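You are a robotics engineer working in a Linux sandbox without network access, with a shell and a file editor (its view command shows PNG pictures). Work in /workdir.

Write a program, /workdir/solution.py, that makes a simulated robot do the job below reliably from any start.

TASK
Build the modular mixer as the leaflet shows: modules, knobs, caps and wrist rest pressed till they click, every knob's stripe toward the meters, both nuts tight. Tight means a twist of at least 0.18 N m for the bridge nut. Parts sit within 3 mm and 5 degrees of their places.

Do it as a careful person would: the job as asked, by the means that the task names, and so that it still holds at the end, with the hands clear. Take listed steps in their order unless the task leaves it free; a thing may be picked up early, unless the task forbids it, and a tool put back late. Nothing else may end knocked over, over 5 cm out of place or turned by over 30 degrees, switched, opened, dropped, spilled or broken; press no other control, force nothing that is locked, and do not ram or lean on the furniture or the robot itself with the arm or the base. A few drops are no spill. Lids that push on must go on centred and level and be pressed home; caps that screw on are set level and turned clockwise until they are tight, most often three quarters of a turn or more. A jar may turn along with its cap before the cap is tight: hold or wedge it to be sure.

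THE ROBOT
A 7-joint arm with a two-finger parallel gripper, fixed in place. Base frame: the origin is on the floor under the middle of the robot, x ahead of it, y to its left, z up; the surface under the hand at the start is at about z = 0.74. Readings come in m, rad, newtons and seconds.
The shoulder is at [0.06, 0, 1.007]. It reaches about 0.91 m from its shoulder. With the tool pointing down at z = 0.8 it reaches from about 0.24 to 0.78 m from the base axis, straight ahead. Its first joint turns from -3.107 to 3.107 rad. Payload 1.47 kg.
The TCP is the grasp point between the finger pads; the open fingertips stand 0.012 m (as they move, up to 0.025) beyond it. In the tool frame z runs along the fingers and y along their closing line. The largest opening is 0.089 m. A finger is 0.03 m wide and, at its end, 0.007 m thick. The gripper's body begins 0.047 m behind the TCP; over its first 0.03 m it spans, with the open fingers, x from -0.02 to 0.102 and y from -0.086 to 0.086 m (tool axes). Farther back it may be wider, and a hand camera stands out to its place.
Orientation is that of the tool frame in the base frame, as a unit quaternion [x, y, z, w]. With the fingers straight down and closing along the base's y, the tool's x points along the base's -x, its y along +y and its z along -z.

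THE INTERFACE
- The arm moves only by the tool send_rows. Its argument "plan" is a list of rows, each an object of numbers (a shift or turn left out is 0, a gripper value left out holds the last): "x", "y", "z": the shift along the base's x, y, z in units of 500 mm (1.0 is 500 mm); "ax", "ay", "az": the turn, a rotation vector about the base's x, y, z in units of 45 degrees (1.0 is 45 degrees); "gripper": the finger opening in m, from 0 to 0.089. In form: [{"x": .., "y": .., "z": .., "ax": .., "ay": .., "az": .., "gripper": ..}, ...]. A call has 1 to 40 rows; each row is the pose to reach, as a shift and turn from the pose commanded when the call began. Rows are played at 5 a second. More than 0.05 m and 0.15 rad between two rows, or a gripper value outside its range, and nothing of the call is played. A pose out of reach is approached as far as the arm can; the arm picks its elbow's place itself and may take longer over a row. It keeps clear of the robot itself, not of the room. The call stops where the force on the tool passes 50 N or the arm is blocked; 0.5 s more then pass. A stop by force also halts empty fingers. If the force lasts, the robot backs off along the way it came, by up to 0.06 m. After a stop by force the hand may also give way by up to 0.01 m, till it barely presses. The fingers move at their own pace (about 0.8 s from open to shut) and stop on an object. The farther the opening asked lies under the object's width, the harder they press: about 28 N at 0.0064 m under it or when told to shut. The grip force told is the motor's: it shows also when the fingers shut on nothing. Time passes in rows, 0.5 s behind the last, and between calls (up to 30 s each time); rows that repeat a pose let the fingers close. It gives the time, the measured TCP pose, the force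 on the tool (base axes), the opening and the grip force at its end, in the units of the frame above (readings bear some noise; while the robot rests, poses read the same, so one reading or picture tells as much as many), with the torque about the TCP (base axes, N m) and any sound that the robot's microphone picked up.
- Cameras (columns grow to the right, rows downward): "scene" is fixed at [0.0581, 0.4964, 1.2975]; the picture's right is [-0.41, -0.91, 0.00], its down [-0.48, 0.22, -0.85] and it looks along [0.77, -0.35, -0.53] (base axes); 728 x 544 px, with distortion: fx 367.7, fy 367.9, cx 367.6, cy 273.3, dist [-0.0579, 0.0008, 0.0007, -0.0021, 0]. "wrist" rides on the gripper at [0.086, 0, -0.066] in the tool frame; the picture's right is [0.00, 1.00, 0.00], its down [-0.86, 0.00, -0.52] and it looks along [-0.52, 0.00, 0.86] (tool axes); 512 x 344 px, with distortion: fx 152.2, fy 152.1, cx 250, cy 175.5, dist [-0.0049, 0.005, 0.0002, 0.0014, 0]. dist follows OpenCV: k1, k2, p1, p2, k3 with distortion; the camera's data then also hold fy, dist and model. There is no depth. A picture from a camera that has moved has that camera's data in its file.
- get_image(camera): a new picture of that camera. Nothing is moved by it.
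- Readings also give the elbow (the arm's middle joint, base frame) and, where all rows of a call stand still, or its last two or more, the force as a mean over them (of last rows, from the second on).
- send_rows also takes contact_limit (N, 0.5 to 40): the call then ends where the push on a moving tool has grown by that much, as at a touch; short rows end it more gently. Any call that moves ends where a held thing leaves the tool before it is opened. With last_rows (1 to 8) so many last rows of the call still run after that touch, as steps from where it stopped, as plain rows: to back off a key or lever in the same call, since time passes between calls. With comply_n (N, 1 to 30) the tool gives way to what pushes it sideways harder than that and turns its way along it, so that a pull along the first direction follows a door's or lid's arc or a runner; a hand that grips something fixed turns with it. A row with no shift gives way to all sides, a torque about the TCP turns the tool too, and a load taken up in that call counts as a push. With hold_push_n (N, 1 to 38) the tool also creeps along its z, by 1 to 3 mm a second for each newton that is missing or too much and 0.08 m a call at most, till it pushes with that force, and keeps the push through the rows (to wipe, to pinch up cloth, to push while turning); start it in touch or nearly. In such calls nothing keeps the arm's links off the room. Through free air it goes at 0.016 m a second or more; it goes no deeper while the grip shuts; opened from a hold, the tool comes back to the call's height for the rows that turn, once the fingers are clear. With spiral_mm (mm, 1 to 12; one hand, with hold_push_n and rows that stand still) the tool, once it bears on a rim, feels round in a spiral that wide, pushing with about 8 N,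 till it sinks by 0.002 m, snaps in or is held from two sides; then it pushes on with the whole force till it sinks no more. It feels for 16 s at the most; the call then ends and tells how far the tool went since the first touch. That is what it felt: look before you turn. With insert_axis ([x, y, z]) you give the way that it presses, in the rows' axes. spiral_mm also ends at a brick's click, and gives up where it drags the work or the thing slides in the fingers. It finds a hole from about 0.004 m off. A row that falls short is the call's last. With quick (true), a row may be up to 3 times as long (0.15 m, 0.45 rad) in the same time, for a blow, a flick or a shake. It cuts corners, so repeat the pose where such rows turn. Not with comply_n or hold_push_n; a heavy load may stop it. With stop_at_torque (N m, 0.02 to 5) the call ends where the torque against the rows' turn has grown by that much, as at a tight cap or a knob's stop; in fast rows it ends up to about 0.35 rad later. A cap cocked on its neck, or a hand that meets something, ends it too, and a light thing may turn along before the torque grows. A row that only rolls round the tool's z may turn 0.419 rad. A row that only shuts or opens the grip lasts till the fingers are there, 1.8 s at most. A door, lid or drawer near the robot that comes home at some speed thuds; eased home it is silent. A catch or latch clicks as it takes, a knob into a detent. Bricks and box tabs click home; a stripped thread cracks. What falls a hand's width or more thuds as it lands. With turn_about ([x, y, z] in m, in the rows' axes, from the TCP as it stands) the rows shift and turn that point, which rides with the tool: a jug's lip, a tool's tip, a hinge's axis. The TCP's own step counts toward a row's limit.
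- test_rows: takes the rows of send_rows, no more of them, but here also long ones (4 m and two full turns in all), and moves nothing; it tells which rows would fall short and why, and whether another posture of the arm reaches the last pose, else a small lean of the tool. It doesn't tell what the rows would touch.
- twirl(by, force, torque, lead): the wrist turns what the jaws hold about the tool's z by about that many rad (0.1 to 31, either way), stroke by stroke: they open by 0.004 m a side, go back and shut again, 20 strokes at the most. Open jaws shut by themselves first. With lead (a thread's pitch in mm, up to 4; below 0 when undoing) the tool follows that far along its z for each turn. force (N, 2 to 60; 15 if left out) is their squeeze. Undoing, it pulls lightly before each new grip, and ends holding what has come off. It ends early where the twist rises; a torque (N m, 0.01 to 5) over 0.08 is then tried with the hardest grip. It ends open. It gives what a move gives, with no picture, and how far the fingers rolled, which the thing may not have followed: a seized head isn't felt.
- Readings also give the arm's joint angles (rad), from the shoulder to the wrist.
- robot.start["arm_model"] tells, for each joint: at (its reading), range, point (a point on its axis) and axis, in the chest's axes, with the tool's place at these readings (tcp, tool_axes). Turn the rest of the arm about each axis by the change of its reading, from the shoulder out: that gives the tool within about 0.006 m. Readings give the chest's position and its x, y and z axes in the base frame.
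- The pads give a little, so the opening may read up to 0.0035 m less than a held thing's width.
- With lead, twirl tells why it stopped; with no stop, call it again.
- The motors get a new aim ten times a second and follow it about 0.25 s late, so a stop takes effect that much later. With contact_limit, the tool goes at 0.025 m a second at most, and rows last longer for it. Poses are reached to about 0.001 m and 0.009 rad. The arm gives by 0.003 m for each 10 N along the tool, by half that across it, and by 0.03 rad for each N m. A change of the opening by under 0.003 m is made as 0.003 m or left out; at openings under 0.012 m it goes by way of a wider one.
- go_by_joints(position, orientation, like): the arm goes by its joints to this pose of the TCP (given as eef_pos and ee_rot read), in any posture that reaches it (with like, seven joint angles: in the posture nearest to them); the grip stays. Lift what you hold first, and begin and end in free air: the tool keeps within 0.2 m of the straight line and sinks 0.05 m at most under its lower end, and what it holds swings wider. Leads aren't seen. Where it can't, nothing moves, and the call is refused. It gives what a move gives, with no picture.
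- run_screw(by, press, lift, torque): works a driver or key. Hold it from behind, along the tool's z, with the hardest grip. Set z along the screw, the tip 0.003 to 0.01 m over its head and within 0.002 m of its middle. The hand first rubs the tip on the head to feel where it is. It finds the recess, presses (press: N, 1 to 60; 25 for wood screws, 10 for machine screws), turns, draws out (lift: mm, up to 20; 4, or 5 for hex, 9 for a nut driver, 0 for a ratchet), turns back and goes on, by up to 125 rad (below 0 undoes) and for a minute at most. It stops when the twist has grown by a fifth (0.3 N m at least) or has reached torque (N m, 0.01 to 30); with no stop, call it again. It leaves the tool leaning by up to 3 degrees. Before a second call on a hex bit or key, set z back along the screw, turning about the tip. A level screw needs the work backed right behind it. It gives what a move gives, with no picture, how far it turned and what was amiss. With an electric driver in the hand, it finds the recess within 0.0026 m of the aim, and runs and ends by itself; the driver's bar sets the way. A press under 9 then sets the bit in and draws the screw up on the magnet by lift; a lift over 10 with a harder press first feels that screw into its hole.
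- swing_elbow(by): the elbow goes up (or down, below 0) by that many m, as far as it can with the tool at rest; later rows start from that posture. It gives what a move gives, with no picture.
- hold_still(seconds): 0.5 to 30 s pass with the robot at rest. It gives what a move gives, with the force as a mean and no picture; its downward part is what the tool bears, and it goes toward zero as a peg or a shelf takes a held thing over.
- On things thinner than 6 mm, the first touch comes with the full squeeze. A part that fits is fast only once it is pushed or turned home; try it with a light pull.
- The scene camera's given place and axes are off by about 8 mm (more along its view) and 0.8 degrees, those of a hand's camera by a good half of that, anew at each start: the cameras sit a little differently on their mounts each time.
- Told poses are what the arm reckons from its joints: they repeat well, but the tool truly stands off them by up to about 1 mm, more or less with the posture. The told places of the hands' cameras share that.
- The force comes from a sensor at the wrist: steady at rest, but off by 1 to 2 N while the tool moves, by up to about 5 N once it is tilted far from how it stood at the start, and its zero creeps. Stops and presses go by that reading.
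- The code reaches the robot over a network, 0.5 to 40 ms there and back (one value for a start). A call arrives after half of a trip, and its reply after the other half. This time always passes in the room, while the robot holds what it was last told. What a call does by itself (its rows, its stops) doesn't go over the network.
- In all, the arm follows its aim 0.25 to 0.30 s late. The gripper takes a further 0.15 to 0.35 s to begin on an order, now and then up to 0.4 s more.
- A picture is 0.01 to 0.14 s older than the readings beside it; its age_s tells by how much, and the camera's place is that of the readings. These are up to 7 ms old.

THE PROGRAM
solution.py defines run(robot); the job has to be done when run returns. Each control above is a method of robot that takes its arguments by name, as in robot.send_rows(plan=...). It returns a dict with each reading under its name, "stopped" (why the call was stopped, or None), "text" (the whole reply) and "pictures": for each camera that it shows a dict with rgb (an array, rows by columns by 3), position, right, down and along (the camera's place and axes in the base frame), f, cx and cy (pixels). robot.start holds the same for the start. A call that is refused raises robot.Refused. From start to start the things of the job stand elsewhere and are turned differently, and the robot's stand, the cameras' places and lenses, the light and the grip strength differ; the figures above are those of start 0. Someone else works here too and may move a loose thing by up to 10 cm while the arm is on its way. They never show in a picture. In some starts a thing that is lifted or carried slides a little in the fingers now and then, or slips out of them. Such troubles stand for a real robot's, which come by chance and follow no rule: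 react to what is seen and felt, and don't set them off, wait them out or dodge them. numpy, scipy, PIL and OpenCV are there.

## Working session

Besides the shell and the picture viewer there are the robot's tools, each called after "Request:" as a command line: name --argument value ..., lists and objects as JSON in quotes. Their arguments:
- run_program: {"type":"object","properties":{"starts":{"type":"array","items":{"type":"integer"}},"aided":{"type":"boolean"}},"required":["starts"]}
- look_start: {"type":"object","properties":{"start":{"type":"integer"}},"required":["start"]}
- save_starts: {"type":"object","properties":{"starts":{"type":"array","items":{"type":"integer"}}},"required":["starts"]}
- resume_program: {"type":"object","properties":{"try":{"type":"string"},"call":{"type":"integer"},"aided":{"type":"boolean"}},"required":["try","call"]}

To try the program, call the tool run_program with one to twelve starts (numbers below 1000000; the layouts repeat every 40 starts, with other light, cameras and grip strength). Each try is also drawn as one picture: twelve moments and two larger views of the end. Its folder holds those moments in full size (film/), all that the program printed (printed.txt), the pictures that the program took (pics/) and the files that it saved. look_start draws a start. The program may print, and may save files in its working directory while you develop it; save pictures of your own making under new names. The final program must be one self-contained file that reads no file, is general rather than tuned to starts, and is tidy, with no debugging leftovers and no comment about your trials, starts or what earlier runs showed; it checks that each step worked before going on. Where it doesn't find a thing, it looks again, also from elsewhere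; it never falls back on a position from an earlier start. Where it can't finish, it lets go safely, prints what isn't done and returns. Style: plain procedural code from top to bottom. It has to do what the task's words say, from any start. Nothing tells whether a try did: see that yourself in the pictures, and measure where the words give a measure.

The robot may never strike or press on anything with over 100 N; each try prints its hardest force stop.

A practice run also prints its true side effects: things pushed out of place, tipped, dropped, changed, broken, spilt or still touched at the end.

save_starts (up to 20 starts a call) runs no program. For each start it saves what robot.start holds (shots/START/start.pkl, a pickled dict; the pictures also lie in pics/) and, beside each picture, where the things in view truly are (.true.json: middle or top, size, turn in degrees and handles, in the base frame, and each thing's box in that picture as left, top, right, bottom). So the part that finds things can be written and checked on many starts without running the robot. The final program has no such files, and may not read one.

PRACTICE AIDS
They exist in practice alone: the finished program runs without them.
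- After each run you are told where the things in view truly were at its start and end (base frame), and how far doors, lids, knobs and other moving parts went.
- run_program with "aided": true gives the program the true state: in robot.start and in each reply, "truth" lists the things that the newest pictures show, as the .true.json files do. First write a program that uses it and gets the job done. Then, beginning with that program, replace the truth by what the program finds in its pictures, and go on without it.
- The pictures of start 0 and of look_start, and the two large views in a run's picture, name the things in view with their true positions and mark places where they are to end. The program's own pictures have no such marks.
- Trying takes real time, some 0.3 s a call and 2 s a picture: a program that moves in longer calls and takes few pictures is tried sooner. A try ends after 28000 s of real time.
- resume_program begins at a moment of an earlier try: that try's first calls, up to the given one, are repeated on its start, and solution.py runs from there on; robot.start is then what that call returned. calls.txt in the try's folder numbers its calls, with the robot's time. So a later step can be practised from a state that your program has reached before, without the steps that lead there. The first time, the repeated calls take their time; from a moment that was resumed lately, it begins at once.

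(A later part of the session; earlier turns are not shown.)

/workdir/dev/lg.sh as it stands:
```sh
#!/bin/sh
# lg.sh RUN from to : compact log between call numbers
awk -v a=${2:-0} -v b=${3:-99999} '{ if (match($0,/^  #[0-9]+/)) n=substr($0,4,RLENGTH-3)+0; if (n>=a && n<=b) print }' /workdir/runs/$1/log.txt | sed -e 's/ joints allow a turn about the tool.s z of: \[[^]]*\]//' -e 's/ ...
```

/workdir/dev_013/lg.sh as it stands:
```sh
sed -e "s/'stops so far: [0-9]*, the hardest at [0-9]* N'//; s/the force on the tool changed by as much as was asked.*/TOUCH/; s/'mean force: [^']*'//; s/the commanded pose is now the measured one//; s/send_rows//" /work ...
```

Request:
run_program --starts '[140,141,142,143,144,145,146,147,148,149,150,35]' --aided true

```text
start 140: the program ran to its end; ended at 473 s after 253 calls; force stops 0; side effects: none; picture: runs/018_start140/film.png
truly, at the start (base frame, m): mixer frame middle [0.537, 0.008, 0.783], turned 92.0 degrees; meter bridge middle [0.637, -0.278, 0.755], turned 7.0 degrees; microphone module middle [0.488, 0.343, 0.768], turned -94.0 degrees; guitar module middle [0.499, 0.195, 0.768], turned -87.0 degrees; line module middle [0.612, 0.503, 0.761], turned -24.0 degrees; master module middle [0.495, 0.262, 0.768], turned -88.0 degrees; push-on knob middle [0.309, 0.004, 0.749], turned -128.0 degrees; push-on knob middle [0.566, -0.489, 0.749], turned 115.0 degrees; push-on knob middle [0.314, -0.438, 0.749], turned -5.0 degrees; push-on knob middle [0.482, -0.443, 0.749], turned 42.0 degrees; push-on knob middle [0.487, -0.234, 0.749], turned 49.0 degrees; push-on knob middle [0.491, -0.492, 0.749], turned 10.0 degrees; push-on knob middle [0.549, -0.154, 0.749], turned -89.0 degrees;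 push-on knob middle [0.468, -0.28, 0.749], turned -46.0 degrees; fader cap middle [0.382, -0.278, 0.748], turned -163.0 degrees; fader cap middle [0.31, -0.289, 0.748], turned 174.0 degrees
truly, at the end (base frame, m): mixer frame middle [0.537, 0.008, 0.783], turned 92.0 degrees; meter bridge middle [0.637, -0.278, 0.755], turned 7.0 degrees; microphone module middle [0.541, -0.058, 0.777], turned 92.0 degrees; guitar module middle [0.538, -0.014, 0.788], turned 92.0 degrees; line module middle [0.538, 0.03, 0.776], turned 92.0 degrees; master module middle [0.537, 0.074, 0.776], turned 92.0 degrees; push-on knob middle [0.309, 0.004, 0.749], turned -128.0 degrees; push-on knob middle [0.566, -0.489, 0.749], turned 115.0 degrees; push-on knob middle [0.314, -0.438, 0.749], turned -5.0 degrees; push-on knob middle [0.482, -0.443, 0.749], turned 42.0 degrees; push-on knob middle [0.487, -0.234, 0.749], turned 49.0 degrees; push-on knob middle [0.491, -0.492, 0.749], turned 10.0 degrees; push-on knob middle [0.549, -0.154, 0.749], turned -89.0 degrees; push-on knob middle [0.468, -0.28, 0.749], turned -46.0 degrees; fader cap middle [0.382, -0.278, 0.748], turned -163.0 degrees; fader cap middle [0.31, -0.289, 0.748], turned 174.0 degrees
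Stopped: a module can't be found or mounted
Not in place: guitar module, red knob, red knob, red knob, red knob, blue knob, blue knob, blue knob, blue knob, white cap, white cap, white cap, white cap, bridge, rest, gold nut, gold nut
calls 253 lost mod166 miss Pmod58

start 141: the program ran to its end; ended at 1515 s after 576 calls; force stops 5, the hardest at 72 N; side effects: none; picture: runs/018_start141/film.png
truly, at the start (base frame, m): mixer frame middle [0.474, 0.009, 0.783], turned -96.0 degrees; meter bridge middle [0.616, -0.323, 0.755], turned 74.0 degrees; microphone module middle [0.491, 0.338, 0.768], turned -88.0 degrees; guitar module middle [0.484, 0.185, 0.768], turned -86.0 degrees; line module middle [0.542, 0.496, 0.761], turned -127.0 degrees; master module middle [0.485, 0.262, 0.768], turned -93.0 degrees; push-on knob middle [0.381, -0.276, 0.749], turned 105.0 degrees; push-on knob middle [0.295, -0.462, 0.749], turned 78.0 degrees; push-on knob middle [0.423, -0.3, 0.749], turned -104.0 degrees; push-on knob middle [0.32, -0.381, 0.749], turned 161.0 degrees; push-on knob middle [0.291, -0.326, 0.749], turned 102.0 degrees; push-on knob middle [0.698, -0.068, 0.749], turned 137.0 degrees; push-on knob middle [0.437, -0.169, 0.749], turned 111.0 degrees; push-on knob middle [0.526, -0.273, 0.749], turned 86.0 degrees; fader cap middle [0.382, -0.21, 0.748], turned 153.0 degrees; fader cap middle [0.653, -0.461, 0.748], turned 99.0 degrees
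truly, at the end (base frame, m): mixer frame middle [0.474, 0.009, 0.783], turned -96.0 degrees; meter bridge middle [0.577, -0.003, 0.8], turned -96.0 degrees; microphone module middle [0.479, 0.075, 0.776], turned -96.0 degrees; guitar module middle [0.474, 0.031, 0.776], turned -97.0 degrees; line module middle [0.469, -0.013, 0.776], turned -97.0 degrees; master module middle [0.465, -0.056, 0.776], turned -97.0 degrees; push-on knob middle [0.541, 0.068, 0.795], turned -97.0 degrees; push-on knob middle [0.531, -0.02, 0.795], turned -97.0 degrees; push-on knob middle [0.526, -0.064, 0.795], turned -96.0 degrees; push-on knob middle [0.536, 0.024, 0.795], turned -97.0 degrees; push-on knob middle [0.497, -0.016, 0.795], turned -96.0 degrees; push-on knob middle [0.492, -0.06, 0.795], turned -96.0 degrees; push-on knob middle [0.507, 0.072, 0.795], turned -97.0 degrees; push-on knob middle [0.502, 0.028, 0.795], turned -97.0 degrees; fader cap middle [0.417, 0.038, 0.793], turned -96.0 degrees; fader cap middle [0.412, -0.006, 0.793], turned 84.0 degrees
The mixer is built.
calls 576 lost fra483 fra497 nut515 miss

start 142: the program ran to its end; ended at 1366 s after 503 calls; force stops 0; side effects: none; picture: runs/018_start142/film.png
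truly, at the start (base frame, m): mixer frame middle [0.574, 0.107, 0.783], turned -99.0 degrees; meter bridge middle [0.707, -0.324, 0.755], turned -92.0 degrees; microphone module middle [0.642, 0.461, 0.761], turned -102.0 degrees; guitar module middle [0.56, 0.291, 0.768], turned -85.0 degrees; line module middle [0.489, 0.616, 0.761], turned -132.0 degrees; master module middle [0.58, 0.37, 0.768], turned -86.0 degrees; push-on knob middle [0.407, -0.326, 0.749], turned 53.0 degrees; push-on knob middle [0.348, -0.282, 0.749], turned 58.0 degrees; push-on knob middle [0.573, -0.166, 0.749], turned 22.0 degrees; push-on knob middle [0.424, -0.419, 0.749], turned 112.0 degrees; push-on knob middle [0.623, -0.113, 0.749], turned -153.0 degrees; push-on knob middle [0.683, -0.105, 0.749], turned -26.0 degrees; push-on knob middle [0.402, -0.199, 0.749], turned 149.0 degrees; push-on knob middle [0.469, -0.229, 0.749], turned 160.0 degrees; fader cap middle [0.411, -0.122, 0.748], turned -135.0 degrees; fader cap middle [0.469, -0.125, 0.748], turned 17.0 degrees
truly, at the end (base frame, m): mixer frame middle [0.575, 0.107, 0.783], turned -99.0 degrees; meter bridge middle [0.676, 0.09, 0.8], turned -99.0 degrees; microphone module middle [0.583, 0.173, 0.776], turned -99.0 degrees; guitar module middle [0.576, 0.13, 0.776], turned -99.0 degrees; line module middle [0.569, 0.086, 0.776], turned -99.0 degrees; master module middle [0.561, 0.043, 0.776], turned -99.0 degrees; push-on knob middle [0.637, 0.119, 0.795], turned -99.0 degrees; push-on knob middle [0.644, 0.163, 0.795], turned -99.0 degrees; push-on knob middle [0.623, 0.033, 0.795], turned -101.0 degrees; push-on knob middle [0.63, 0.076, 0.795], turned -98.0 degrees; push-on knob middle [0.611, 0.168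, 0.795], turned -99.0 degrees; push-on knob middle [0.589, 0.038, 0.795], turned -101.0 degrees; push-on knob middle [0.603, 0.125, 0.795], turned -99.0 degrees; push-on knob middle [0.596, 0.082, 0.795], turned -99.0 degrees; fader cap middle [0.519, 0.139, 0.793], turned -100.0 degrees; fader cap middle [0.511, 0.096, 0.793], turned 81.0 degrees
The mixer is built.
calls 503 lost miss

start 143: the program ran to its end; ended at 1356 s after 500 calls; force stops 0; side effects: none; picture: runs/018_start143/film.png
truly, at the start (base frame, m): mixer frame middle [0.427, -0.05, 0.783], turned -90.0 degrees; meter bridge middle [0.531, -0.366, 0.755], turned -89.0 degrees; microphone module middle [0.433, 0.281, 0.768], turned -95.0 degrees; guitar module middle [0.376, 0.13, 0.761], turned 96.0 degrees; line module middle [0.537, 0.447, 0.761], turned 135.0 degrees; master module middle [0.474, 0.211, 0.768], turned -88.0 degrees; push-on knob middle [0.479, -0.439, 0.749], turned 122.0 degrees; push-on knob middle [0.272, -0.188, 0.749], turned -68.0 degrees; push-on knob middle [0.609, -0.212, 0.749], turned 45.0 degrees; push-on knob middle [0.369, -0.465, 0.749], turned -116.0 degrees; push-on knob middle [0.453, -0.335, 0.749], turned 76.0 degrees; push-on knob middle [0.314, -0.22, 0.749], turned 84.0 degrees; push-on knob middle [0.525, -0.226, 0.749], turned -126.0 degrees; push-on knob middle [0.608, -0.123, 0.749], turned -136.0 degrees; fader cap middle [0.391, -0.236, 0.748], turned 178.0 degrees; fader cap middle [0.263, -0.44, 0.748], turned 68.0 degrees
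truly, at the end (base frame, m): mixer frame middle [0.427, -0.05, 0.783], turned -90.0 degrees; meter bridge middle [0.531, -0.05, 0.8], turned -90.0 degrees; microphone module middle [0.425, 0.016, 0.776], turned -90.0 degrees; guitar module middle [0.425, -0.028, 0.776], turned -90.0 degrees; line module middle [0.425, -0.072, 0.776], turned -90.0 degrees; master module middle [0.425, -0.116, 0.776], turned -90.0 degrees; push-on knob middle [0.487, -0.028, 0.795], turned -91.0 degrees; push-on knob middle [0.487, -0.116, 0.795], turned -90.0 degrees; push-on knob middle [0.487, 0.016, 0.795], turned -90.0 degrees; push-on knob middle [0.487, -0.072, 0.795], turned -89.0 degrees; push-on knob middle [0.453, -0.072, 0.795], turned -90.0 degrees; push-on knob middle [0.453, -0.028, 0.795], turned -91.0 degrees; push-on knob middle [0.453, 0.016, 0.795], turned -91.0 degrees; push-on knob middle [0.453, -0.116, 0.795], turned -89.0 degrees; fader cap middle [0.367, 0.016, 0.793], turned -90.0 degrees; fader cap middle [0.367, -0.116, 0.793], turned 91.0 degrees
The mixer is built.
calls 500 lost mod77 miss

start 144: the program ran to its end; ended at 1420 s after 532 calls; force stops 0; side effects: none; picture: runs/018_start144/film.png
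truly, at the start (base frame, m): mixer frame middle [0.467, 0.009, 0.783], turned -95.0 degrees; meter bridge middle [0.561, -0.399, 0.755], turned 74.0 degrees; microphone module middle [0.449, 0.527, 0.761], turned 68.0 degrees; guitar module middle [0.403, 0.19, 0.768], turned -92.0 degrees; line module middle [0.478, 0.346, 0.761], turned 100.0 degrees; master module middle [0.468, 0.257, 0.768], turned -91.0 degrees; push-on knob middle [0.354, -0.191, 0.749], turned 8.0 degrees; push-on knob middle [0.281, -0.058, 0.749], turned -85.0 degrees; push-on knob middle [0.344, -0.493, 0.749], turned -163.0 degrees; push-on knob middle [0.521, -0.244, 0.749], turned 180.0 degrees; push-on knob middle [0.663, -0.261, 0.749], turned 99.0 degrees; push-on knob middle [0.274, -0.273, 0.749], turned 13.0 degrees; push-on knob middle [0.269, -0.314, 0.749], turned 3.0 degrees; push-on knob middle [0.61, -0.15, 0.749], turned 60.0 degrees; fader cap middle [0.257, -0.127, 0.748], turned -122.0 degrees; fader cap middle [0.453, -0.207, 0.748], turned -131.0 degrees
truly, at the end (base frame, m): mixer frame middle [0.467, 0.009, 0.783], turned -95.0 degrees; meter bridge middle [0.57, 0.001, 0.8], turned -95.0 degrees; microphone module middle [0.47, 0.075, 0.776], turned -95.0 degrees; guitar module middle [0.467, 0.031, 0.776], turned -95.0 degrees; line module middle [0.463, -0.012, 0.776], turned -95.0 degrees; master module middle [0.459, -0.056, 0.776], turned -95.0 degrees; push-on knob middle [0.521, -0.061, 0.795], turned -95.0 degrees; push-on knob middle [0.525, -0.018, 0.795], turned -94.0 degrees; push-on knob middle [0.528, 0.026, 0.795], turned -95.0 degrees; push-on knob middle [0.532, 0.07, 0.795], turned -96.0 degrees; push-on knob middle [0.498, 0.073,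 0.795], turned -95.0 degrees; push-on knob middle [0.491, -0.015, 0.795], turned -96.0 degrees; push-on knob middle [0.487, -0.059, 0.795], turned -94.0 degrees; push-on knob middle [0.495, 0.029, 0.795], turned -95.0 degrees; fader cap middle [0.402, -0.051, 0.793], turned -95.0 degrees; fader cap middle [0.409, 0.037, 0.793], turned -95.0 degrees
The mixer is built.
calls 532 lost kno184 miss

start 145: the program ran to its end; ended at 1446 s after 536 calls; force stops 0; side effects: none; picture: runs/018_start145/film.png
truly, at the start (base frame, m): mixer frame middle [0.505, -0.004, 0.783], turned 180.0 degrees; meter bridge middle [0.698, -0.388, 0.755], turned 86.0 degrees; microphone module middle [0.66, 0.332, 0.768], turned -82.0 degrees; guitar module middle [0.578, 0.178, 0.761], turned 77.0 degrees; line module middle [0.661, 0.429, 0.768], turned -74.0 degrees; master module middle [0.605, 0.26, 0.768], turned -90.0 degrees; push-on knob middle [0.399, -0.197, 0.749], turned -18.0 degrees; push-on knob middle [0.489, -0.269, 0.749], turned 87.0 degrees; push-on knob middle [0.425, -0.373, 0.749], turned 32.0 degrees; push-on knob middle [0.713, 0.002, 0.749], turned -129.0 degrees; push-on knob middle [0.513, -0.506, 0.749], turned 35.0 degrees; push-on knob middle [0.635, -0.17, 0.749], turned 174.0 degrees; push-on knob middle [0.535, -0.418, 0.749], turned -169.0 degrees; push-on knob middle [0.669, -0.21, 0.749], turned 86.0 degrees; fader cap middle [0.442, -0.241, 0.748], turned 161.0 degrees; fader cap middle [0.594, -0.315, 0.748], turned -155.0 degrees
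truly, at the end (base frame, m): mixer frame middle [0.505, -0.004, 0.783], turned 180.0 degrees; meter bridge middle [0.506, -0.107, 0.8], turned 180.0 degrees; microphone module middle [0.571, -0.002, 0.776], turned 180.0 degrees; guitar module middle [0.527, -0.002, 0.776], turned 180.0 degrees; line module middle [0.483, -0.002, 0.776], turned 180.0 degrees; master module middle [0.439, -0.002, 0.776], turned -180.0 degrees; push-on knob middle [0.571, -0.064, 0.795], turned -179.0 degrees; push-on knob middle [0.483, -0.064, 0.795], turned -180.0 degrees; push-on knob middle [0.527, -0.064, 0.795], turned 179.0 degrees; push-on knob middle [0.439, -0.064, 0.795], turned 180.0 degrees; push-on knob middle [0.571, -0.03, 0.795], turned 179.0 degrees; push-on knob middle [0.439, -0.03, 0.795], turned -180.0 degrees; push-on knob middle [0.527, -0.03, 0.795], turned -180.0 degrees; push-on knob middle [0.483, -0.03, 0.795], turned -180.0 degrees; fader cap middle [0.527, 0.056, 0.793], turned 180.0 degrees; fader cap middle [0.571, 0.056, 0.793], turned 180.0 degrees
The mixer is built.
calls 536 lost cap325 cap360 miss

start 146: the program ran to its end; ended at 809 s after 202 calls; force stops 0; side effects: none; picture: runs/018_start146/film.png
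truly, at the start (base frame, m): mixer frame middle [0.501, 0.049, 0.783], turned 91.0 degrees; meter bridge middle [0.584, -0.193, 0.755], turned -91.0 degrees; microphone module middle [0.594, 0.4, 0.768], turned -90.0 degrees; guitar module middle [0.546, 0.231, 0.768], turned -92.0 degrees; line module middle [0.465, 0.564, 0.761], turned 21.0 degrees; master module middle [0.495, 0.302, 0.768], turned -92.0 degrees; push-on knob middle [0.511, -0.213, 0.749], turned -12.0 degrees; push-on knob middle [0.307, -0.063, 0.749], turned 69.0 degrees; push-on knob middle [0.314, 0.004, 0.749], turned -121.0 degrees; push-on knob middle [0.614, -0.337, 0.749], turned -104.0 degrees; push-on knob middle [0.438, -0.199, 0.749], turned -179.0 degrees; push-on knob middle [0.646, -0.105, 0.749], turned -104.0 degrees; push-on knob middle [0.512, -0.102, 0.749], turned -14.0 degrees; push-on knob middle [0.429, -0.112, 0.749], turned 110.0 degrees; fader cap middle [0.447, -0.297, 0.748], turned 175.0 degrees; fader cap middle [0.482, -0.349, 0.748], turned -64.0 degrees
truly, at the end (base frame, m): mixer frame middle [0.5, 0.05, 0.783], turned 91.0 degrees; meter bridge middle [0.584, -0.193, 0.755], turned -91.0 degrees; microphone module middle [0.504, -0.016, 0.776], turned 91.0 degrees; guitar module middle [0.421, 0.104, 0.805], turned 171.0 degrees; line module middle [0.465, 0.564, 0.761], turned 21.0 degrees; master module middle [0.503, 0.215, 0.761], turned 88.0 degrees; push-on knob middle [0.511, -0.213, 0.749], turned -12.0 degrees; push-on knob middle [0.307, -0.063, 0.749], turned 69.0 degrees; push-on knob middle [0.314, 0.004, 0.749], turned -121.0 degrees; push-on knob middle [0.614, -0.337, 0.749], turned -104.0 degrees; push-on knob middle [0.438,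 -0.199, 0.749], turned -179.0 degrees; push-on knob middle [0.646, -0.105, 0.749], turned -104.0 degrees; push-on knob middle [0.512, -0.102, 0.749], turned -14.0 degrees; push-on knob middle [0.429, -0.112, 0.749], turned 110.0 degrees; fader cap middle [0.447, -0.297, 0.748], turned 175.0 degrees; fader cap middle [0.482, -0.349, 0.748], turned -64.0 degrees
Stopped: a module can't be found or mounted
Not in place: master module, guitar module, module, red knob, red knob, red knob, red knob, blue knob, blue knob, blue knob, blue knob, white cap, white cap, white cap, white cap, bridge, rest, gold nut, gold nut
calls 202 lost mod41 mod60 mod92 miss

start 147: the program ran to its end; ended at 1555 s after 653 calls; force stops 3, the hardest at 62 N; side effects: mk nut on the floor; picture: runs/018_start147/film.png
truly, at the start (base frame, m): mixer frame middle [0.578, 0.0, 0.783], turned -90.0 degrees; meter bridge middle [0.649, -0.3, 0.755], turned -79.0 degrees; microphone module middle [0.563, 0.333, 0.768], turned -92.0 degrees; guitar module middle [0.552, 0.197, 0.761], turned -90.0 degrees; line module middle [0.711, 0.485, 0.761], turned 6.0 degrees; master module middle [0.603, 0.267, 0.768], turned -91.0 degrees; push-on knob middle [0.402, -0.302, 0.749], turned -172.0 degrees; push-on knob middle [0.719, -0.303, 0.749], turned 24.0 degrees; push-on knob middle [0.46, -0.42, 0.749], turned 67.0 degrees; push-on knob middle [0.549, -0.212, 0.749], turned 62.0 degrees; push-on knob middle [0.732, -0.457, 0.749], turned -72.0 degrees; push-on knob middle [0.407, -0.472, 0.749], turned -77.0 degrees; push-on knob middle [0.652, -0.446, 0.749], turned -48.0 degrees; push-on knob middle [0.494, -0.262, 0.749], turned -127.0 degrees; fader cap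 middle [0.482, -0.174, 0.748], turned 82.0 degrees; fader cap middle [0.491, -0.305, 0.748], turned -166.0 degrees
truly, at the end (base frame, m): mixer frame middle [0.577, 0.0, 0.783], turned -90.0 degrees; meter bridge middle [0.68, 0.002, 0.8], turned -90.0 degrees; microphone module middle [0.574, 0.066, 0.776], turned -89.0 degrees; guitar module middle [0.574, 0.022, 0.776], turned -90.0 degrees; line module middle [0.575, -0.022, 0.776], turned -90.0 degrees; master module middle [0.575, -0.066, 0.776], turned -89.0 degrees; push-on knob middle [0.636, 0.067, 0.795], turned -91.0 degrees; push-on knob middle [0.637, -0.021, 0.795], turned -90.0 degrees; push-on knob middle [0.636, 0.023, 0.795], turned -90.0 degrees; push-on knob middle [0.637, -0.065, 0.795], turned -89.0 degrees; push-on knob middle [0.602, 0.022, 0.795], turned -90.0 degrees; push-on knob middle [0.603, -0.065, 0.795], turned -90.0 degrees; push-on knob middle [0.603, -0.021, 0.795], turned -89.0 degrees; push-on knob middle [0.602, 0.067, 0.795], turned -89.0 degrees; fader cap middle [0.517, -0.022, 0.793], turned 91.0 degrees; fader cap middle [0.516, 0.022, 0.793], turned -88.0 degrees
Stopped: a nut can't be found or mounted
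Not in place: gold nut
calls 653 lost fra513 nut537 nut561 nut577 nut594 miss

start 148: the program ran to its end; ended at 1400 s after 535 calls; force stops 0; side effects: none; picture: runs/018_start148/film.png
truly, at the start (base frame, m): mixer frame middle [0.585, 0.011, 0.783], turned -87.0 degrees; meter bridge middle [0.638, -0.292, 0.755], turned -48.0 degrees; microphone module middle [0.605, 0.33, 0.768], turned -86.0 degrees; guitar module middle [0.605, 0.185, 0.768], turned -90.0 degrees; line module middle [0.56, 0.516, 0.761], turned -40.0 degrees; master module middle [0.631, 0.254, 0.768], turned -90.0 degrees; push-on knob middle [0.669, -0.416, 0.749], turned -48.0 degrees; push-on knob middle [0.421, -0.154, 0.749], turned 63.0 degrees; push-on knob middle [0.393, -0.051, 0.749], turned -69.0 degrees; push-on knob middle [0.517, -0.328, 0.749], turned -39.0 degrees; push-on knob middle [0.402, 0.052, 0.749], turned -172.0 degrees; push-on knob middle [0.448, -0.32, 0.749], turned -41.0 degrees; push-on knob middle [0.625, -0.466, 0.749], turned 167.0 degrees; push-on knob middle [0.501, -0.167, 0.749], turned 43.0 degrees; fader cap middle [0.488, -0.522, 0.748], turned 131.0 degrees; fader cap middle [0.747, -0.043, 0.748], turned 26.0 degrees
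truly, at the end (base frame, m): mixer frame middle [0.585, 0.011, 0.783], turned -87.0 degrees; meter bridge middle [0.688, 0.017, 0.8], turned -87.0 degrees; microphone module middle [0.578, 0.077, 0.776], turned -87.0 degrees; guitar module middle [0.581, 0.033, 0.776], turned -87.0 degrees; line module middle [0.583, -0.011, 0.776], turned -87.0 degrees; master module middle [0.586, -0.055, 0.776], turned -87.0 degrees; push-on knob middle [0.64, 0.08, 0.795], turned -88.0 degrees; push-on knob middle [0.645, -0.007, 0.795], turned -87.0 degrees; push-on knob middle [0.648, -0.051, 0.795], turned -86.0 degrees; push-on knob middle [0.643, 0.037, 0.795], turned -87.0 degrees; push-on knob middle [0.606, 0.079, 0.795], turned -87.0 degrees; push-on knob middle [0.611, -0.009, 0.795], turned -86.0 degrees; push-on knob middle [0.609, 0.035, 0.795], turned -87.0 degrees; push-on knob middle [0.614, -0.053, 0.795], turned -86.0 degrees; fader cap middle [0.52, 0.074, 0.793], turned -87.0 degrees; fader cap middle [0.523, 0.03, 0.793], turned 94.0 degrees
The mixer is built.
calls 535 lost mod107 miss

start 149: the program ran to its end; ended at 1351 s after 507 calls; force stops 0; side effects: none; picture: runs/018_start149/film.png
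truly, at the start (base frame, m): mixer frame middle [0.521, -0.055, 0.783], turned -76.0 degrees; meter bridge middle [0.75, -0.385, 0.755], turned 37.0 degrees; microphone module middle [0.47, 0.281, 0.761], turned -86.0 degrees; guitar module middle [0.45, 0.133, 0.768], turned -90.0 degrees; line module middle [0.576, 0.376, 0.768], turned -92.0 degrees; master module middle [0.56, 0.197, 0.768], turned -91.0 degrees; push-on knob middle [0.341, -0.357, 0.749], turned 180.0 degrees; push-on knob middle [0.492, -0.282, 0.749], turned -110.0 degrees; push-on knob middle [0.403, -0.299, 0.749], turned -172.0 degrees; push-on knob middle [0.705, -0.005, 0.749], turned 86.0 degrees; push-on knob middle [0.538, -0.44, 0.749], turned 86.0 degrees; push-on knob middle [0.617, -0.288, 0.749], turned -90.0 degrees; push-on knob middle [0.527, -0.228, 0.749], turned 115.0 degrees; push-on knob middle [0.488, -0.594, 0.749], turned 110.0 degrees; fader cap middle [0.579, -0.353, 0.748], turned -131.0 degrees; fader cap middle [0.503, -0.37, 0.748], turned -143.0 degrees
truly, at the end (base frame, m): mixer frame middle [0.521, -0.055, 0.783], turned -76.0 degrees; meter bridge middle [0.621, -0.031, 0.8], turned -76.0 degrees; microphone module middle [0.503, 0.008, 0.776], turned -77.0 degrees; guitar module middle [0.513, -0.035, 0.776], turned -77.0 degrees; line module middle [0.523, -0.077, 0.776], turned -76.0 degrees; master module middle [0.534, -0.12, 0.776], turned -76.0 degrees; push-on knob middle [0.584, -0.063, 0.795], turned -78.0 degrees; push-on knob middle [0.573, -0.02, 0.795], turned -77.0 degrees; push-on knob middle [0.563, 0.023, 0.795], turned -77.0 degrees; push-on knob middle [0.594, -0.106, 0.795], turned -76.0 degrees; push-on knob middle [0.54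, -0.028, 0.795], turned -77.0 degrees; push-on knob middle [0.561, -0.114, 0.795], turned -77.0 degrees; push-on knob middle [0.53, 0.015, 0.795], turned -76.0 degrees; push-on knob middle [0.551, -0.071, 0.795], turned -77.0 degrees; fader cap middle [0.446, -0.005, 0.793], turned -76.0 degrees; fader cap middle [0.457, -0.048, 0.793], turned -77.0 degrees
The mixer is built.
calls 507 lost bri387 nut477 miss

start 150: the program ran to its end; ended at 1463 s after 561 calls; force stops 0; side effects: none; picture: runs/018_start150/film.png
truly, at the start (base frame, m): mixer frame middle [0.424, 0.156, 0.783], turned -89.0 degrees; meter bridge middle [0.52, -0.13, 0.755], turned -88.0 degrees; microphone module middle [0.474, 0.495, 0.761], turned 90.0 degrees; guitar module middle [0.443, 0.337, 0.768], turned -92.0 degrees; line module middle [0.354, 0.668, 0.761], turned 178.0 degrees; master module middle [0.46, 0.407, 0.768], turned -93.0 degrees; push-on knob middle [0.248, 0.291, 0.749], turned 54.0 degrees; push-on knob middle [0.625, -0.176, 0.749], turned 79.0 degrees; push-on knob middle [0.424, -0.177, 0.749], turned -15.0 degrees; push-on knob middle [0.593, 0.055, 0.749], turned -137.0 degrees; push-on knob middle [0.293, -0.001, 0.749], turned 144.0 degrees; push-on knob middle [0.264, 0.147, 0.749], turned -4.0 degrees; push-on knob middle [0.326, -0.263, 0.749], turned 6.0 degrees; push-on knob middle [0.601, -0.261, 0.749], turned -168.0 degrees; fader cap middle [0.381, -0.128, 0.748], turned -11.0 degrees; fader cap middle [0.462, -0.059, 0.748], turned 20.0 degrees
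truly, at the end (base frame, m): mixer frame middle [0.424, 0.156, 0.783], turned -89.0 degrees; meter bridge middle [0.527, 0.159, 0.8], turned -89.0 degrees; microphone module middle [0.42, 0.222, 0.776], turned -89.0 degrees; guitar module middle [0.421, 0.178, 0.776], turned -89.0 degrees; line module middle [0.422, 0.134, 0.776], turned -89.0 degrees; master module middle [0.423, 0.09, 0.776], turned -89.0 degrees; push-on knob middle [0.484, 0.135, 0.795], turned -89.0 degrees; push-on knob middle [0.482, 0.223, 0.795], turned -88.0 degrees; push-on knob middle [0.483, 0.179, 0.795], turned -89.0 degrees; push-on knob middle [0.485, 0.092, 0.795], turned -88.0 degrees; push-on knob middle [0.448, 0.223, 0.795], turned -88.0 degrees; push-on knob middle [0.451, 0.091, 0.795], turned -89.0 degrees; push-on knob middle [0.45, 0.135, 0.795], turned -90.0 degrees; push-on knob middle [0.449, 0.179, 0.795], turned -89.0 degrees; fader cap middle [0.363, 0.177, 0.793], turned 91.0 degrees; fader cap middle [0.362, 0.221, 0.793], turned 91.0 degrees
The mixer is built.
calls 561 lost mod43 bri447 miss

start 35: the program ran to its end; ended at 1379 s after 520 calls; force stops 0; side effects: none; picture: runs/018_start35/film.png
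truly, at the start (base frame, m): mixer frame middle [0.371, 0.447, 0.783], turned -45.0 degrees; meter bridge middle [0.634, 0.324, 0.755], turned -49.0 degrees; microphone module middle [0.12, 0.665, 0.768], turned -45.0 degrees; guitar module middle [0.218, 0.563, 0.768], turned -43.0 degrees; line module middle [0.035, 0.793, 0.761], turned -82.0 degrees; master module middle [0.161, 0.61, 0.768], turned -44.0 degrees; push-on knob middle [0.437, 0.176, 0.749], turned -174.0 degrees; push-on knob middle [0.607, 0.055, 0.749], turned -129.0 degrees; push-on knob middle [0.678, 0.147, 0.749], turned -74.0 degrees; push-on knob middle [0.556, 0.29, 0.749], turned -177.0 degrees; push-on knob middle [0.462, 0.128, 0.749], turned 14.0 degrees; push-on knob middle [0.464, 0.276, 0.749], turned -80.0 degrees; push-on knob middle [0.518, 0.032, 0.749], turned -53.0 degrees; push-on knob middle [0.434, 0.238, 0.749], turned 136.0 degrees; fader cap middle [0.465, 0.042, 0.748], turned -63.0 degrees; fader cap middle [0.76, 0.246, 0.748], turned 180.0 degrees
truly, at the end (base frame, m): mixer frame middle [0.372, 0.447, 0.783], turned -45.0 degrees; meter bridge middle [0.444, 0.52, 0.8], turned -45.0 degrees; microphone module middle [0.323, 0.491, 0.776], turned -45.0 degrees; guitar module middle [0.354, 0.46, 0.776], turned -45.0 degrees; line module middle [0.385, 0.429, 0.776], turned -45.0 degrees; master module middle [0.417, 0.398, 0.776], turned -45.0 degrees; push-on knob middle [0.398, 0.504, 0.795], turned -46.0 degrees; push-on knob middle [0.429, 0.473, 0.795], turned -44.0 degrees; push-on knob middle [0.461, 0.442, 0.795], turned -45.0 degrees; push-on knob middle [0.367, 0.535, 0.795], turned -44.0 degrees; push-on knob middle [0.436, 0.418, 0.795],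 turned -45.0 degrees; push-on knob middle [0.343, 0.511, 0.795], turned -45.0 degrees; push-on knob middle [0.405, 0.449, 0.795], turned -44.0 degrees; push-on knob middle [0.374, 0.48, 0.795], turned -44.0 degrees; fader cap middle [0.313, 0.419, 0.793], turned -45.0 degrees; fader cap middle [0.282, 0.45, 0.793], turned 135.0 degrees
The mixer is built.
calls 520 lost kno164 res438 miss
```

```bash
cd /workdir; sh dev/lg.sh 018_start141 466 530 190
```

```text
#466 twirl{'by': 20, 'force': 15, 'torque': 0.28, 'lead': 1.0} t1098 p[570.7 -91.7 848.5] F[0.0 1.0 0.6] Tz-0.01 w38.4 g0 fingers rolled: 15.708 strokes: 6
#467 twirl{'by': 20, 'force': 15, 'torque': 0.28, 'lead': 1.0} t1122 p[570.8 -91.4 848.9] F[0.5 1.2 0.6] Tz-0.02 w38.4 g0 fingers rolled: 2.304 strokes: 3 stopped: the twist at the wrist ros
#468 2 t1123 p[570.6 -91.3 879.1] F[0.4 1.4 0.3] Tz-0.02 w38.4 g0
#469 2 t1124 p[570.5 -91.4 878.8] F[0.4 1.4 0.3] Tz-0.01 w38.4 g0
#470 2 t1126 p[569.6 -90.5 878.8] F[0.3 1.2 0.6] Tz-0.02 w0.0 g23
#471 8{cl3} t1128 p[569.6 -90.4 856.9] F[-0.1 1.4 1.3] Tz-0.02 w0.0 g22 stopped in row 8: TOUCH
#472 6{hp4} t1130 p[569.9 -90.5 856.8] F[-0.6 1.6 3.2] Tz-0.03 w0.0 g23
#473 2 t1131 p[570.1 -90.3 885.6] F[0.5 0.9 1.0] Tz-0.02 w0.0 g22
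tamp nut19.gold 0.7
ADVANCE nut20.gold tries 0 call 473
#474 25 t1138 p[571.7 -469.6 817.4] F[0.5 1.2 0.7] Tz-0.02 w89.0 g0
confirm @475 nut20.gold True 0.85 (541.4 -502.4 740.0|-0.0 -0.0 0.0) moved 0.0 
inspect nut20.gold (541.4 -502.4 740.0|-0.0 -0.0 0.0) 
PLAN nut20.gold cost 0.30 w26 tilt 0 spin 0.0 seat (-87.5 106.3 75.0|150.0 0.0 0.0) 0.5s
#476 17 t1144 p[541.8 -502.3 804.7] F[-0.2 1.5 0.6] Tz-0.02 w73.0 g0
confirm @477 nut20.gold True 0.83 (541.1 -502.7 740.0|0.0 0.0 0.0) moved 0.4 
#478 2 t1145 p[541.8 -502.3 804.8] F[-0.3 1.7 0.6] Tz-0.02 w38.1 g0
#479 3 t1146 p[541.6 -502.6 791.8] F[0.0 1.6 0.3] Tz-0.02 w38.1 g0
#480 6{cl6} t1148 p[542.1 -503.2 769.2] F[0.5 1.3 0.5] Tz-0.02 w38.1 g0
#481 3 t1150 p[542.1 -503.2 769.2] F[0.6 1.4 0.5] Tz-0.02 w25.9 g28
#482 36 t1158 p[590.7 83.7 864.8] F[-0.1 1.6 -0.1] Tz-0.02 w25.9 g28
frame @483 0.57 (0.9 4.5 0.0|0.2 0.0 0.0) ERR[3.0 -1.6 -0.5|-0.4] tilt 0 mixe
LOSE frame0.None (478.0 7.4 740.0|-96.4 0.0 -0.0) call 483 by ['advance', 'mount', 'line_up', 'see_frame']
frame @483 0.07 (16.2 12.9 -0.0|-1.6 0.0 -0.0) 
frame @483 0.14 (11.5 12.2 0.0|-0.9 0.0 0.0) 
frame @483 0.10 (-16.0 -14.4 -0.0|-1.8 0.0 0.0) 
frame @483 0.14 (-11.3 3.4 -0.0|-2.5 -0.0 0.0) 
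frame @483 0.06 (0.3 15.9 -0.0|-0.9 -0.0 -0.0) 
frame @483 0.11 (16.0 -10.6 0.0|2.4 -0.0 0.0) 
frame @483 0.09 (-2.2 -14.8 0.0|-0.3 -0.0 -0.0) 
frame @483 0.12 (-16.0 -6.3 0.0|2.6 0.0 -0.0) 
RECOVER ['frame0.None', 'module1.guitar', 'module2.master', 'module3.mic', 'module4.line', 'knob5.red', 'knob6.red', 'knob7.red', 'knob8.red', 'knob9.blue', 'knob10.blue', 'knob11.blue', 'kn
#484 21 t1161 p[581.1 81.1 840.7] F[0.0 -0.1 2.7] Tz-0.01 w25.0 g28 stopped in row 6: the force on the tool passed its limit at 50 N (the readings are from after the stop); 
#486 14 t1163 p[563.1 70.3 840.2] F[-10.5 -3.3 14.1] Tz-0.22 w25.0 g28 stopped in row 6: the force on the tool passed its limit at 57 N (the readings are from after the stop); 
#488 21 t1164 p[570.4 75.8 841.3] F[-2.2 0.2 5.0] Tz-0.09 w25.0 g28 stopped in row 5: the force on the tool passed its limit at 72 N (the readings are from after the stop); 
#490 16 t1172 p[572.3 74.1 841.5] F[-3.6 2.3 5.8] Tz0.01 w25.0 g28 stopped in row 6: the force on the tool passed its limit at 58 N (the readings are from after the stop); 
#492 16 t1174 p[571.4 65.0 841.8] F[1.0 1.6 0.9] Tz-0.09 w25.0 g28 stopped in row 5: the force on the tool passed its limit at 69 N (the readings are from after the stop); 
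frame @493 0.14 (15.9 -7.6 -0.0|0.9 0.0 0.0) 
frame @493 0.14 (-7.8 12.1 -0.0|-2.2 -0.0 -0.0) 
frame @493 0.17 (-16.2 -3.2 -0.0|0.6 -0.0 0.0) 
frame @493 0.15 (16.0 -12.7 -0.0|-2.7 0.0 0.0) 
FOUND 15s mount (-5.8 1.1 -10.1|-0.1 -0.2 -0.4) missing []
frame0.None (459.5 9.0 740.0|-95.0 0.0 0.0) ERR[-15.5 0.0 -0.5|1.0] tilt 0 mixe
module1.guitar (458.4 31.2 747.7|-95.0 0.0 0.0) ERR[-16.6 0.2 0.1|2.0] tilt 0 guit
module2.master (450.7 -56.4 747.7|-95.0 0.0 0.0) ERR[-14.3 0.6 0.1|2.0] tilt 0 mast
module3.mic (462.2 75.1 747.7|-95.0 0.0 0.0) ERR[-17.8 0.1 0.1|1.0] tilt 0 micr
module4.line (454.5 -12.6 747.7|-95.0 0.0 0.0) ERR[-15.5 0.4 0.1|2.0] tilt 0 line
knob5.red (516.3 -18.0 786.2|-95.0 0.0 0.0) ERR[-14.7 2.0 0.2|2.0] tilt 0 push
knob6.red (520.1 25.8 786.2|-95.0 0.0 0.0) ERR[-15.9 1.8 0.2|2.0] tilt 0 push
knob7.red (512.5 -61.8 786.2|-95.0 0.0 0.0) ERR[-13.5 2.2 0.2|1.0] tilt 0 push
knob8.red (524.0 69.7 786.2|-95.0 0.0 0.0) ERR[-17.0 1.7 0.2|2.0] tilt 0 push
knob9.blue (490.1 72.6 786.2|-95.0 0.0 0.0) ERR[-16.9 0.6 0.2|2.0] tilt 0 push
knob10.blue (482.4 -15.0 786.2|-95.0 0.0 0.0) ERR[-14.6 1.0 0.2|2.0] tilt 0 push
knob11.blue (478.6 -58.9 786.2|-95.0 0.0 0.0) ERR[-13.4 1.1 0.2|1.0] tilt 0 push
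knob12.blue (486.3 28.8 786.2|-95.0 0.0 0.0) ERR[-15.7 0.8 0.2|2.0] tilt 0 push
cap13.white (392.9 -51.4 785.0|-95.0 0.0 0.0) 
cap14.white (400.6 36.3 785.0|85.0 -0.0 -0.0) ERR[-16.4 -1.7 0.0|-179.0] tilt 0 fade
cap15.white (404.4 80.1 785.0|85.0 -0.0 -0.0) 
cap16.white (396.8 -7.6 785.0|-95.0 0.0 0.0) ERR[-15.2 -1.6 0.0|-179.0] tilt 0 fade
bridge17.None (561.4 0.1 785.0|-95.0 0.0 0.0) ERR[-15.6 4.1 0.0|1.0] tilt 0 mete
rest18.None (352.9 18.4 785.0|85.0 -0.0 -0.0) 
nut19.gold (557.7 -87.4 815.0|25.0 -0.0 -0.0) 
#494 8 t1184 p[574.8 88.8 865.4] F[-0.4 1.1 0.1] Tz-0.03 w25.0 g28
frame @495 0.54 (-0.5 -0.2 0.0|-0.3 -0.0 0.0) ERR[-15.7 0.6 -0.5|0.7] tilt 0 mixe
grip @495 nut20.gold 0.47 change (1.8 -0.0 -0.0|-0.0 8.2 0.2) 
#496 3 t1186 p[576.5 87.1 866.4] F[0.0 1.3 -0.2] Tz0.00 w25.0 g28
frame @497 0.57 (-0.7 -4.2 -0.0|-0.8 0.0 -0.0) ERR[-19.8 1.7 -0.5|-0.0] tilt 0 mixe
LOSE frame0.None (455.2 10.7 740.0|-96.0 0.0 0.0) call 497 by ['advance', 'mount', 'line_up', 'see_frame']
frame @497 0.39 (-4.3 15.6 0.0|1.6 0.0 -0.0) ERR[0.9 1.5 -0.5|177.6] tilt 0 mixe
frame @497 0.31 (10.7 11.5 -0.0|1.2 0.0 0.0) ERR[4.5 -6.5 -0.5|-92.8] tilt 0 mixe
frame @497 0.55 (6.3 -13.9 0.0|3.1 0.0 -0.0) ERR[2.2 -0.8 -0.5|-0.9] tilt 0 mixe
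frame @497 0.35 (-11.9 -11.4 -0.0|3.5 0.0 0.0) ERR[3.3 -6.1 -0.5|89.5] tilt 0 mixe
frame @497 0.04 (16.7 6.0 0.0|-1.6 -0.0 0.0) 
frame @497 0.08 (15.6 -5.2 -0.0|0.3 0.0 0.0) 
frame @497 0.05 (-15.9 -8.2 -0.0|-2.4 0.0 0.0) 
frame @497 0.08 (-4.1 -4.9 0.0|-1.4 -0.0 -0.0) 
frame @497 0.04 (5.0 8.7 0.0|-2.2 0.0 -0.0) 
frame @497 0.10 (12.7 2.2 0.0|0.0 0.0 -0.0) 
frame @497 0.03 (-9.4 -13.8 0.0|0.1 0.0 -0.0) 
frame @497 0.10 (-12.9 3.2 0.0|-0.4 -0.0 0.0) 
#498 6 t1189 p[596.0 82.9 866.2] F[0.3 1.2 -0.3] Tz0.00 w25.0 g28
frame @499 0.60 (-0.0 0.1 0.0|0.2 0.0 -0.0) ERR[2.3 -0.8 -0.5|-0.7] tilt 0 mixe
grip @499 nut20.gold 0.41 change (1.2 -0.5 -0.0|-0.1 0.3 0.3) 
#500 2 t1191 p[595.3 82.7 858.1] F[-0.1 1.1 0.0] Tz0.00 w25.0 g28
#501 2 t1192 p[595.4 82.9 857.9] F[-0.3 1.1 -0.6] Tz0.00 w25.0 g28
#502 2 t1193 p[595.3 81.7 857.9] F[0.4 1.4 -0.1] Tz0.00 w25.0 g28
#503 2 t1194 p[595.3 82.5 857.7] F[0.1 1.5 -0.2] Tz0.01 w25.0 g28
lined True (0.2 0.2 13.5|-0.0 -0.3 0.1)
#504 10{cl3} t1195 p[595.8 82.9 850.4] F[0.3 1.4 0.8] Tz0.01 w25.0 g27 stopped in row 7: TOUCH
above 6.2
FEED nut20.gold True
#505 twirl{'by': 20, 'force': 15, 'torque': 0.28, 'lead': 1.0} t1217 p[595.6 84.3 846.3] F[0.2 2.4 0.3] Tz0.02 w5.8 g27 heard: thud fingers rolled: 3.316 strokes: 2 stopped: the grip shut on
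#506 2 t1218 p[595.8 84.3 877.0] F[0.1 1.6 0.4] Tz0.00 w0.0 g23 stopped in row 2: the held thing left the tool; 
#507 2 t1219 p[595.8 84.3 876.8] F[0.2 0.9 0.3] Tz-0.01 w0.0 g22
#508 2 t1220 p[593.4 82.2 877.0] F[-0.1 1.4 0.2] Tz0.01 w0.0 g23
#509 7{cl3} t1222 p[593.8 82.0 854.4] F[0.1 1.6 0.3] Tz0.01 w0.0 g23
#510 6{hp4} t1224 p[594.1 82.2 849.8] F[-1.4 0.9 4.2] Tz0.01 w0.0 g23
#511 2 t1225 p[593.6 82.4 877.8] F[-0.2 1.5 0.2] Tz0.01 w0.0 g22
tamp nut20.gold -6.2
ADVANCE nut20.gold tries 1 call 511
#512 8 t1228 p[548.2 84.1 886.1] F[0.2 1.5 0.5] Tz-0.03 w89.0 g0
#514 25 t1234 p[630.8 57.2 886.6] F[-0.2 1.6 0.4] Tz-0.03 w89.0 g0
LOSE nut20.gold (590.0 84.7 824.8|-0.0 0.0 -180.0) call 515 by ['advance', 'inspect', 'confirm']
confirm @515 nut20.gold False 0.33 None  
RECOVER ['nut20.gold'] call 515
#516 38 t1242 p[598.1 128.8 900.2] F[0.1 1.5 0.4] Tz-0.03 w89.0 g0
#518 20 t1247 p[545.9 77.3 899.6] F[0.4 1.2 0.0] Tz-0.02 w89.0 g0
#520 20 t1252 p[611.5 44.3 899.6] F[-0.6 1.2 0.3] Tz-0.02 w89.0 g0
FOUND 1s mount (-5.8 1.1 -10.1|-0.1 -0.2 -0.4) missing []
frame0.None (477.3 8.2 740.0|-96.7 0.0 -0.0) ERR[3.3 -0.8 -0.5|-0.7] tilt 0 mixe
nut20.gold (660.0 80.5 740.0|0.0 -0.0 0.0) 
ADVANCE nut20.gold tries 2 call 521
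#522 11 t1256 p[687.6 44.2 817.2] F[0.2 1.2 0.2] Tz-0.02 w89.0 g0
#524 25 t1262 p[660.5 80.2 816.7] F[0.0 1.2 0.4] Tz-0.01 w89.0 g0
confirm @525 nut20.gold True 0.66 (670.4 78.4 752.8|77.6 -0.0 -90.0) moved 0.0 
inspect nut20.gold (670.4 78.4 752.8|77.6 -0.0 -90.0) 
PLAN nut20.gold cost 0.32 w26 tilt 12 spin -0.4 land (599.8 174.3 752.8|77.6 -0.0 -90.0) side [0. 1. 0.] 0.4s
#526 7 t1265 p[657.2 80.7 807.2] F[0.0 1.5 0.4] Tz-0.06 w73.0 g0
confirm @527 nut20.gold True 0.66 (669.8 78.5 752.8|78.7 -0.0 -90.0) moved 0.6 
#528 2 t1267 p[656.9 80.8 807.0] F[0.1 1.5 0.7] Tz-0.06 w37.8 g0
#529 3 t1268 p[656.3 81.1 794.0] F[0.0 1.4 0.5] Tz-0.06 w37.8 g0
#530 6{cl6} t1270 p[656.3 81.5 771.8] F[0.0 1.4 0.7] Tz-0.06 w37.8 g0
```

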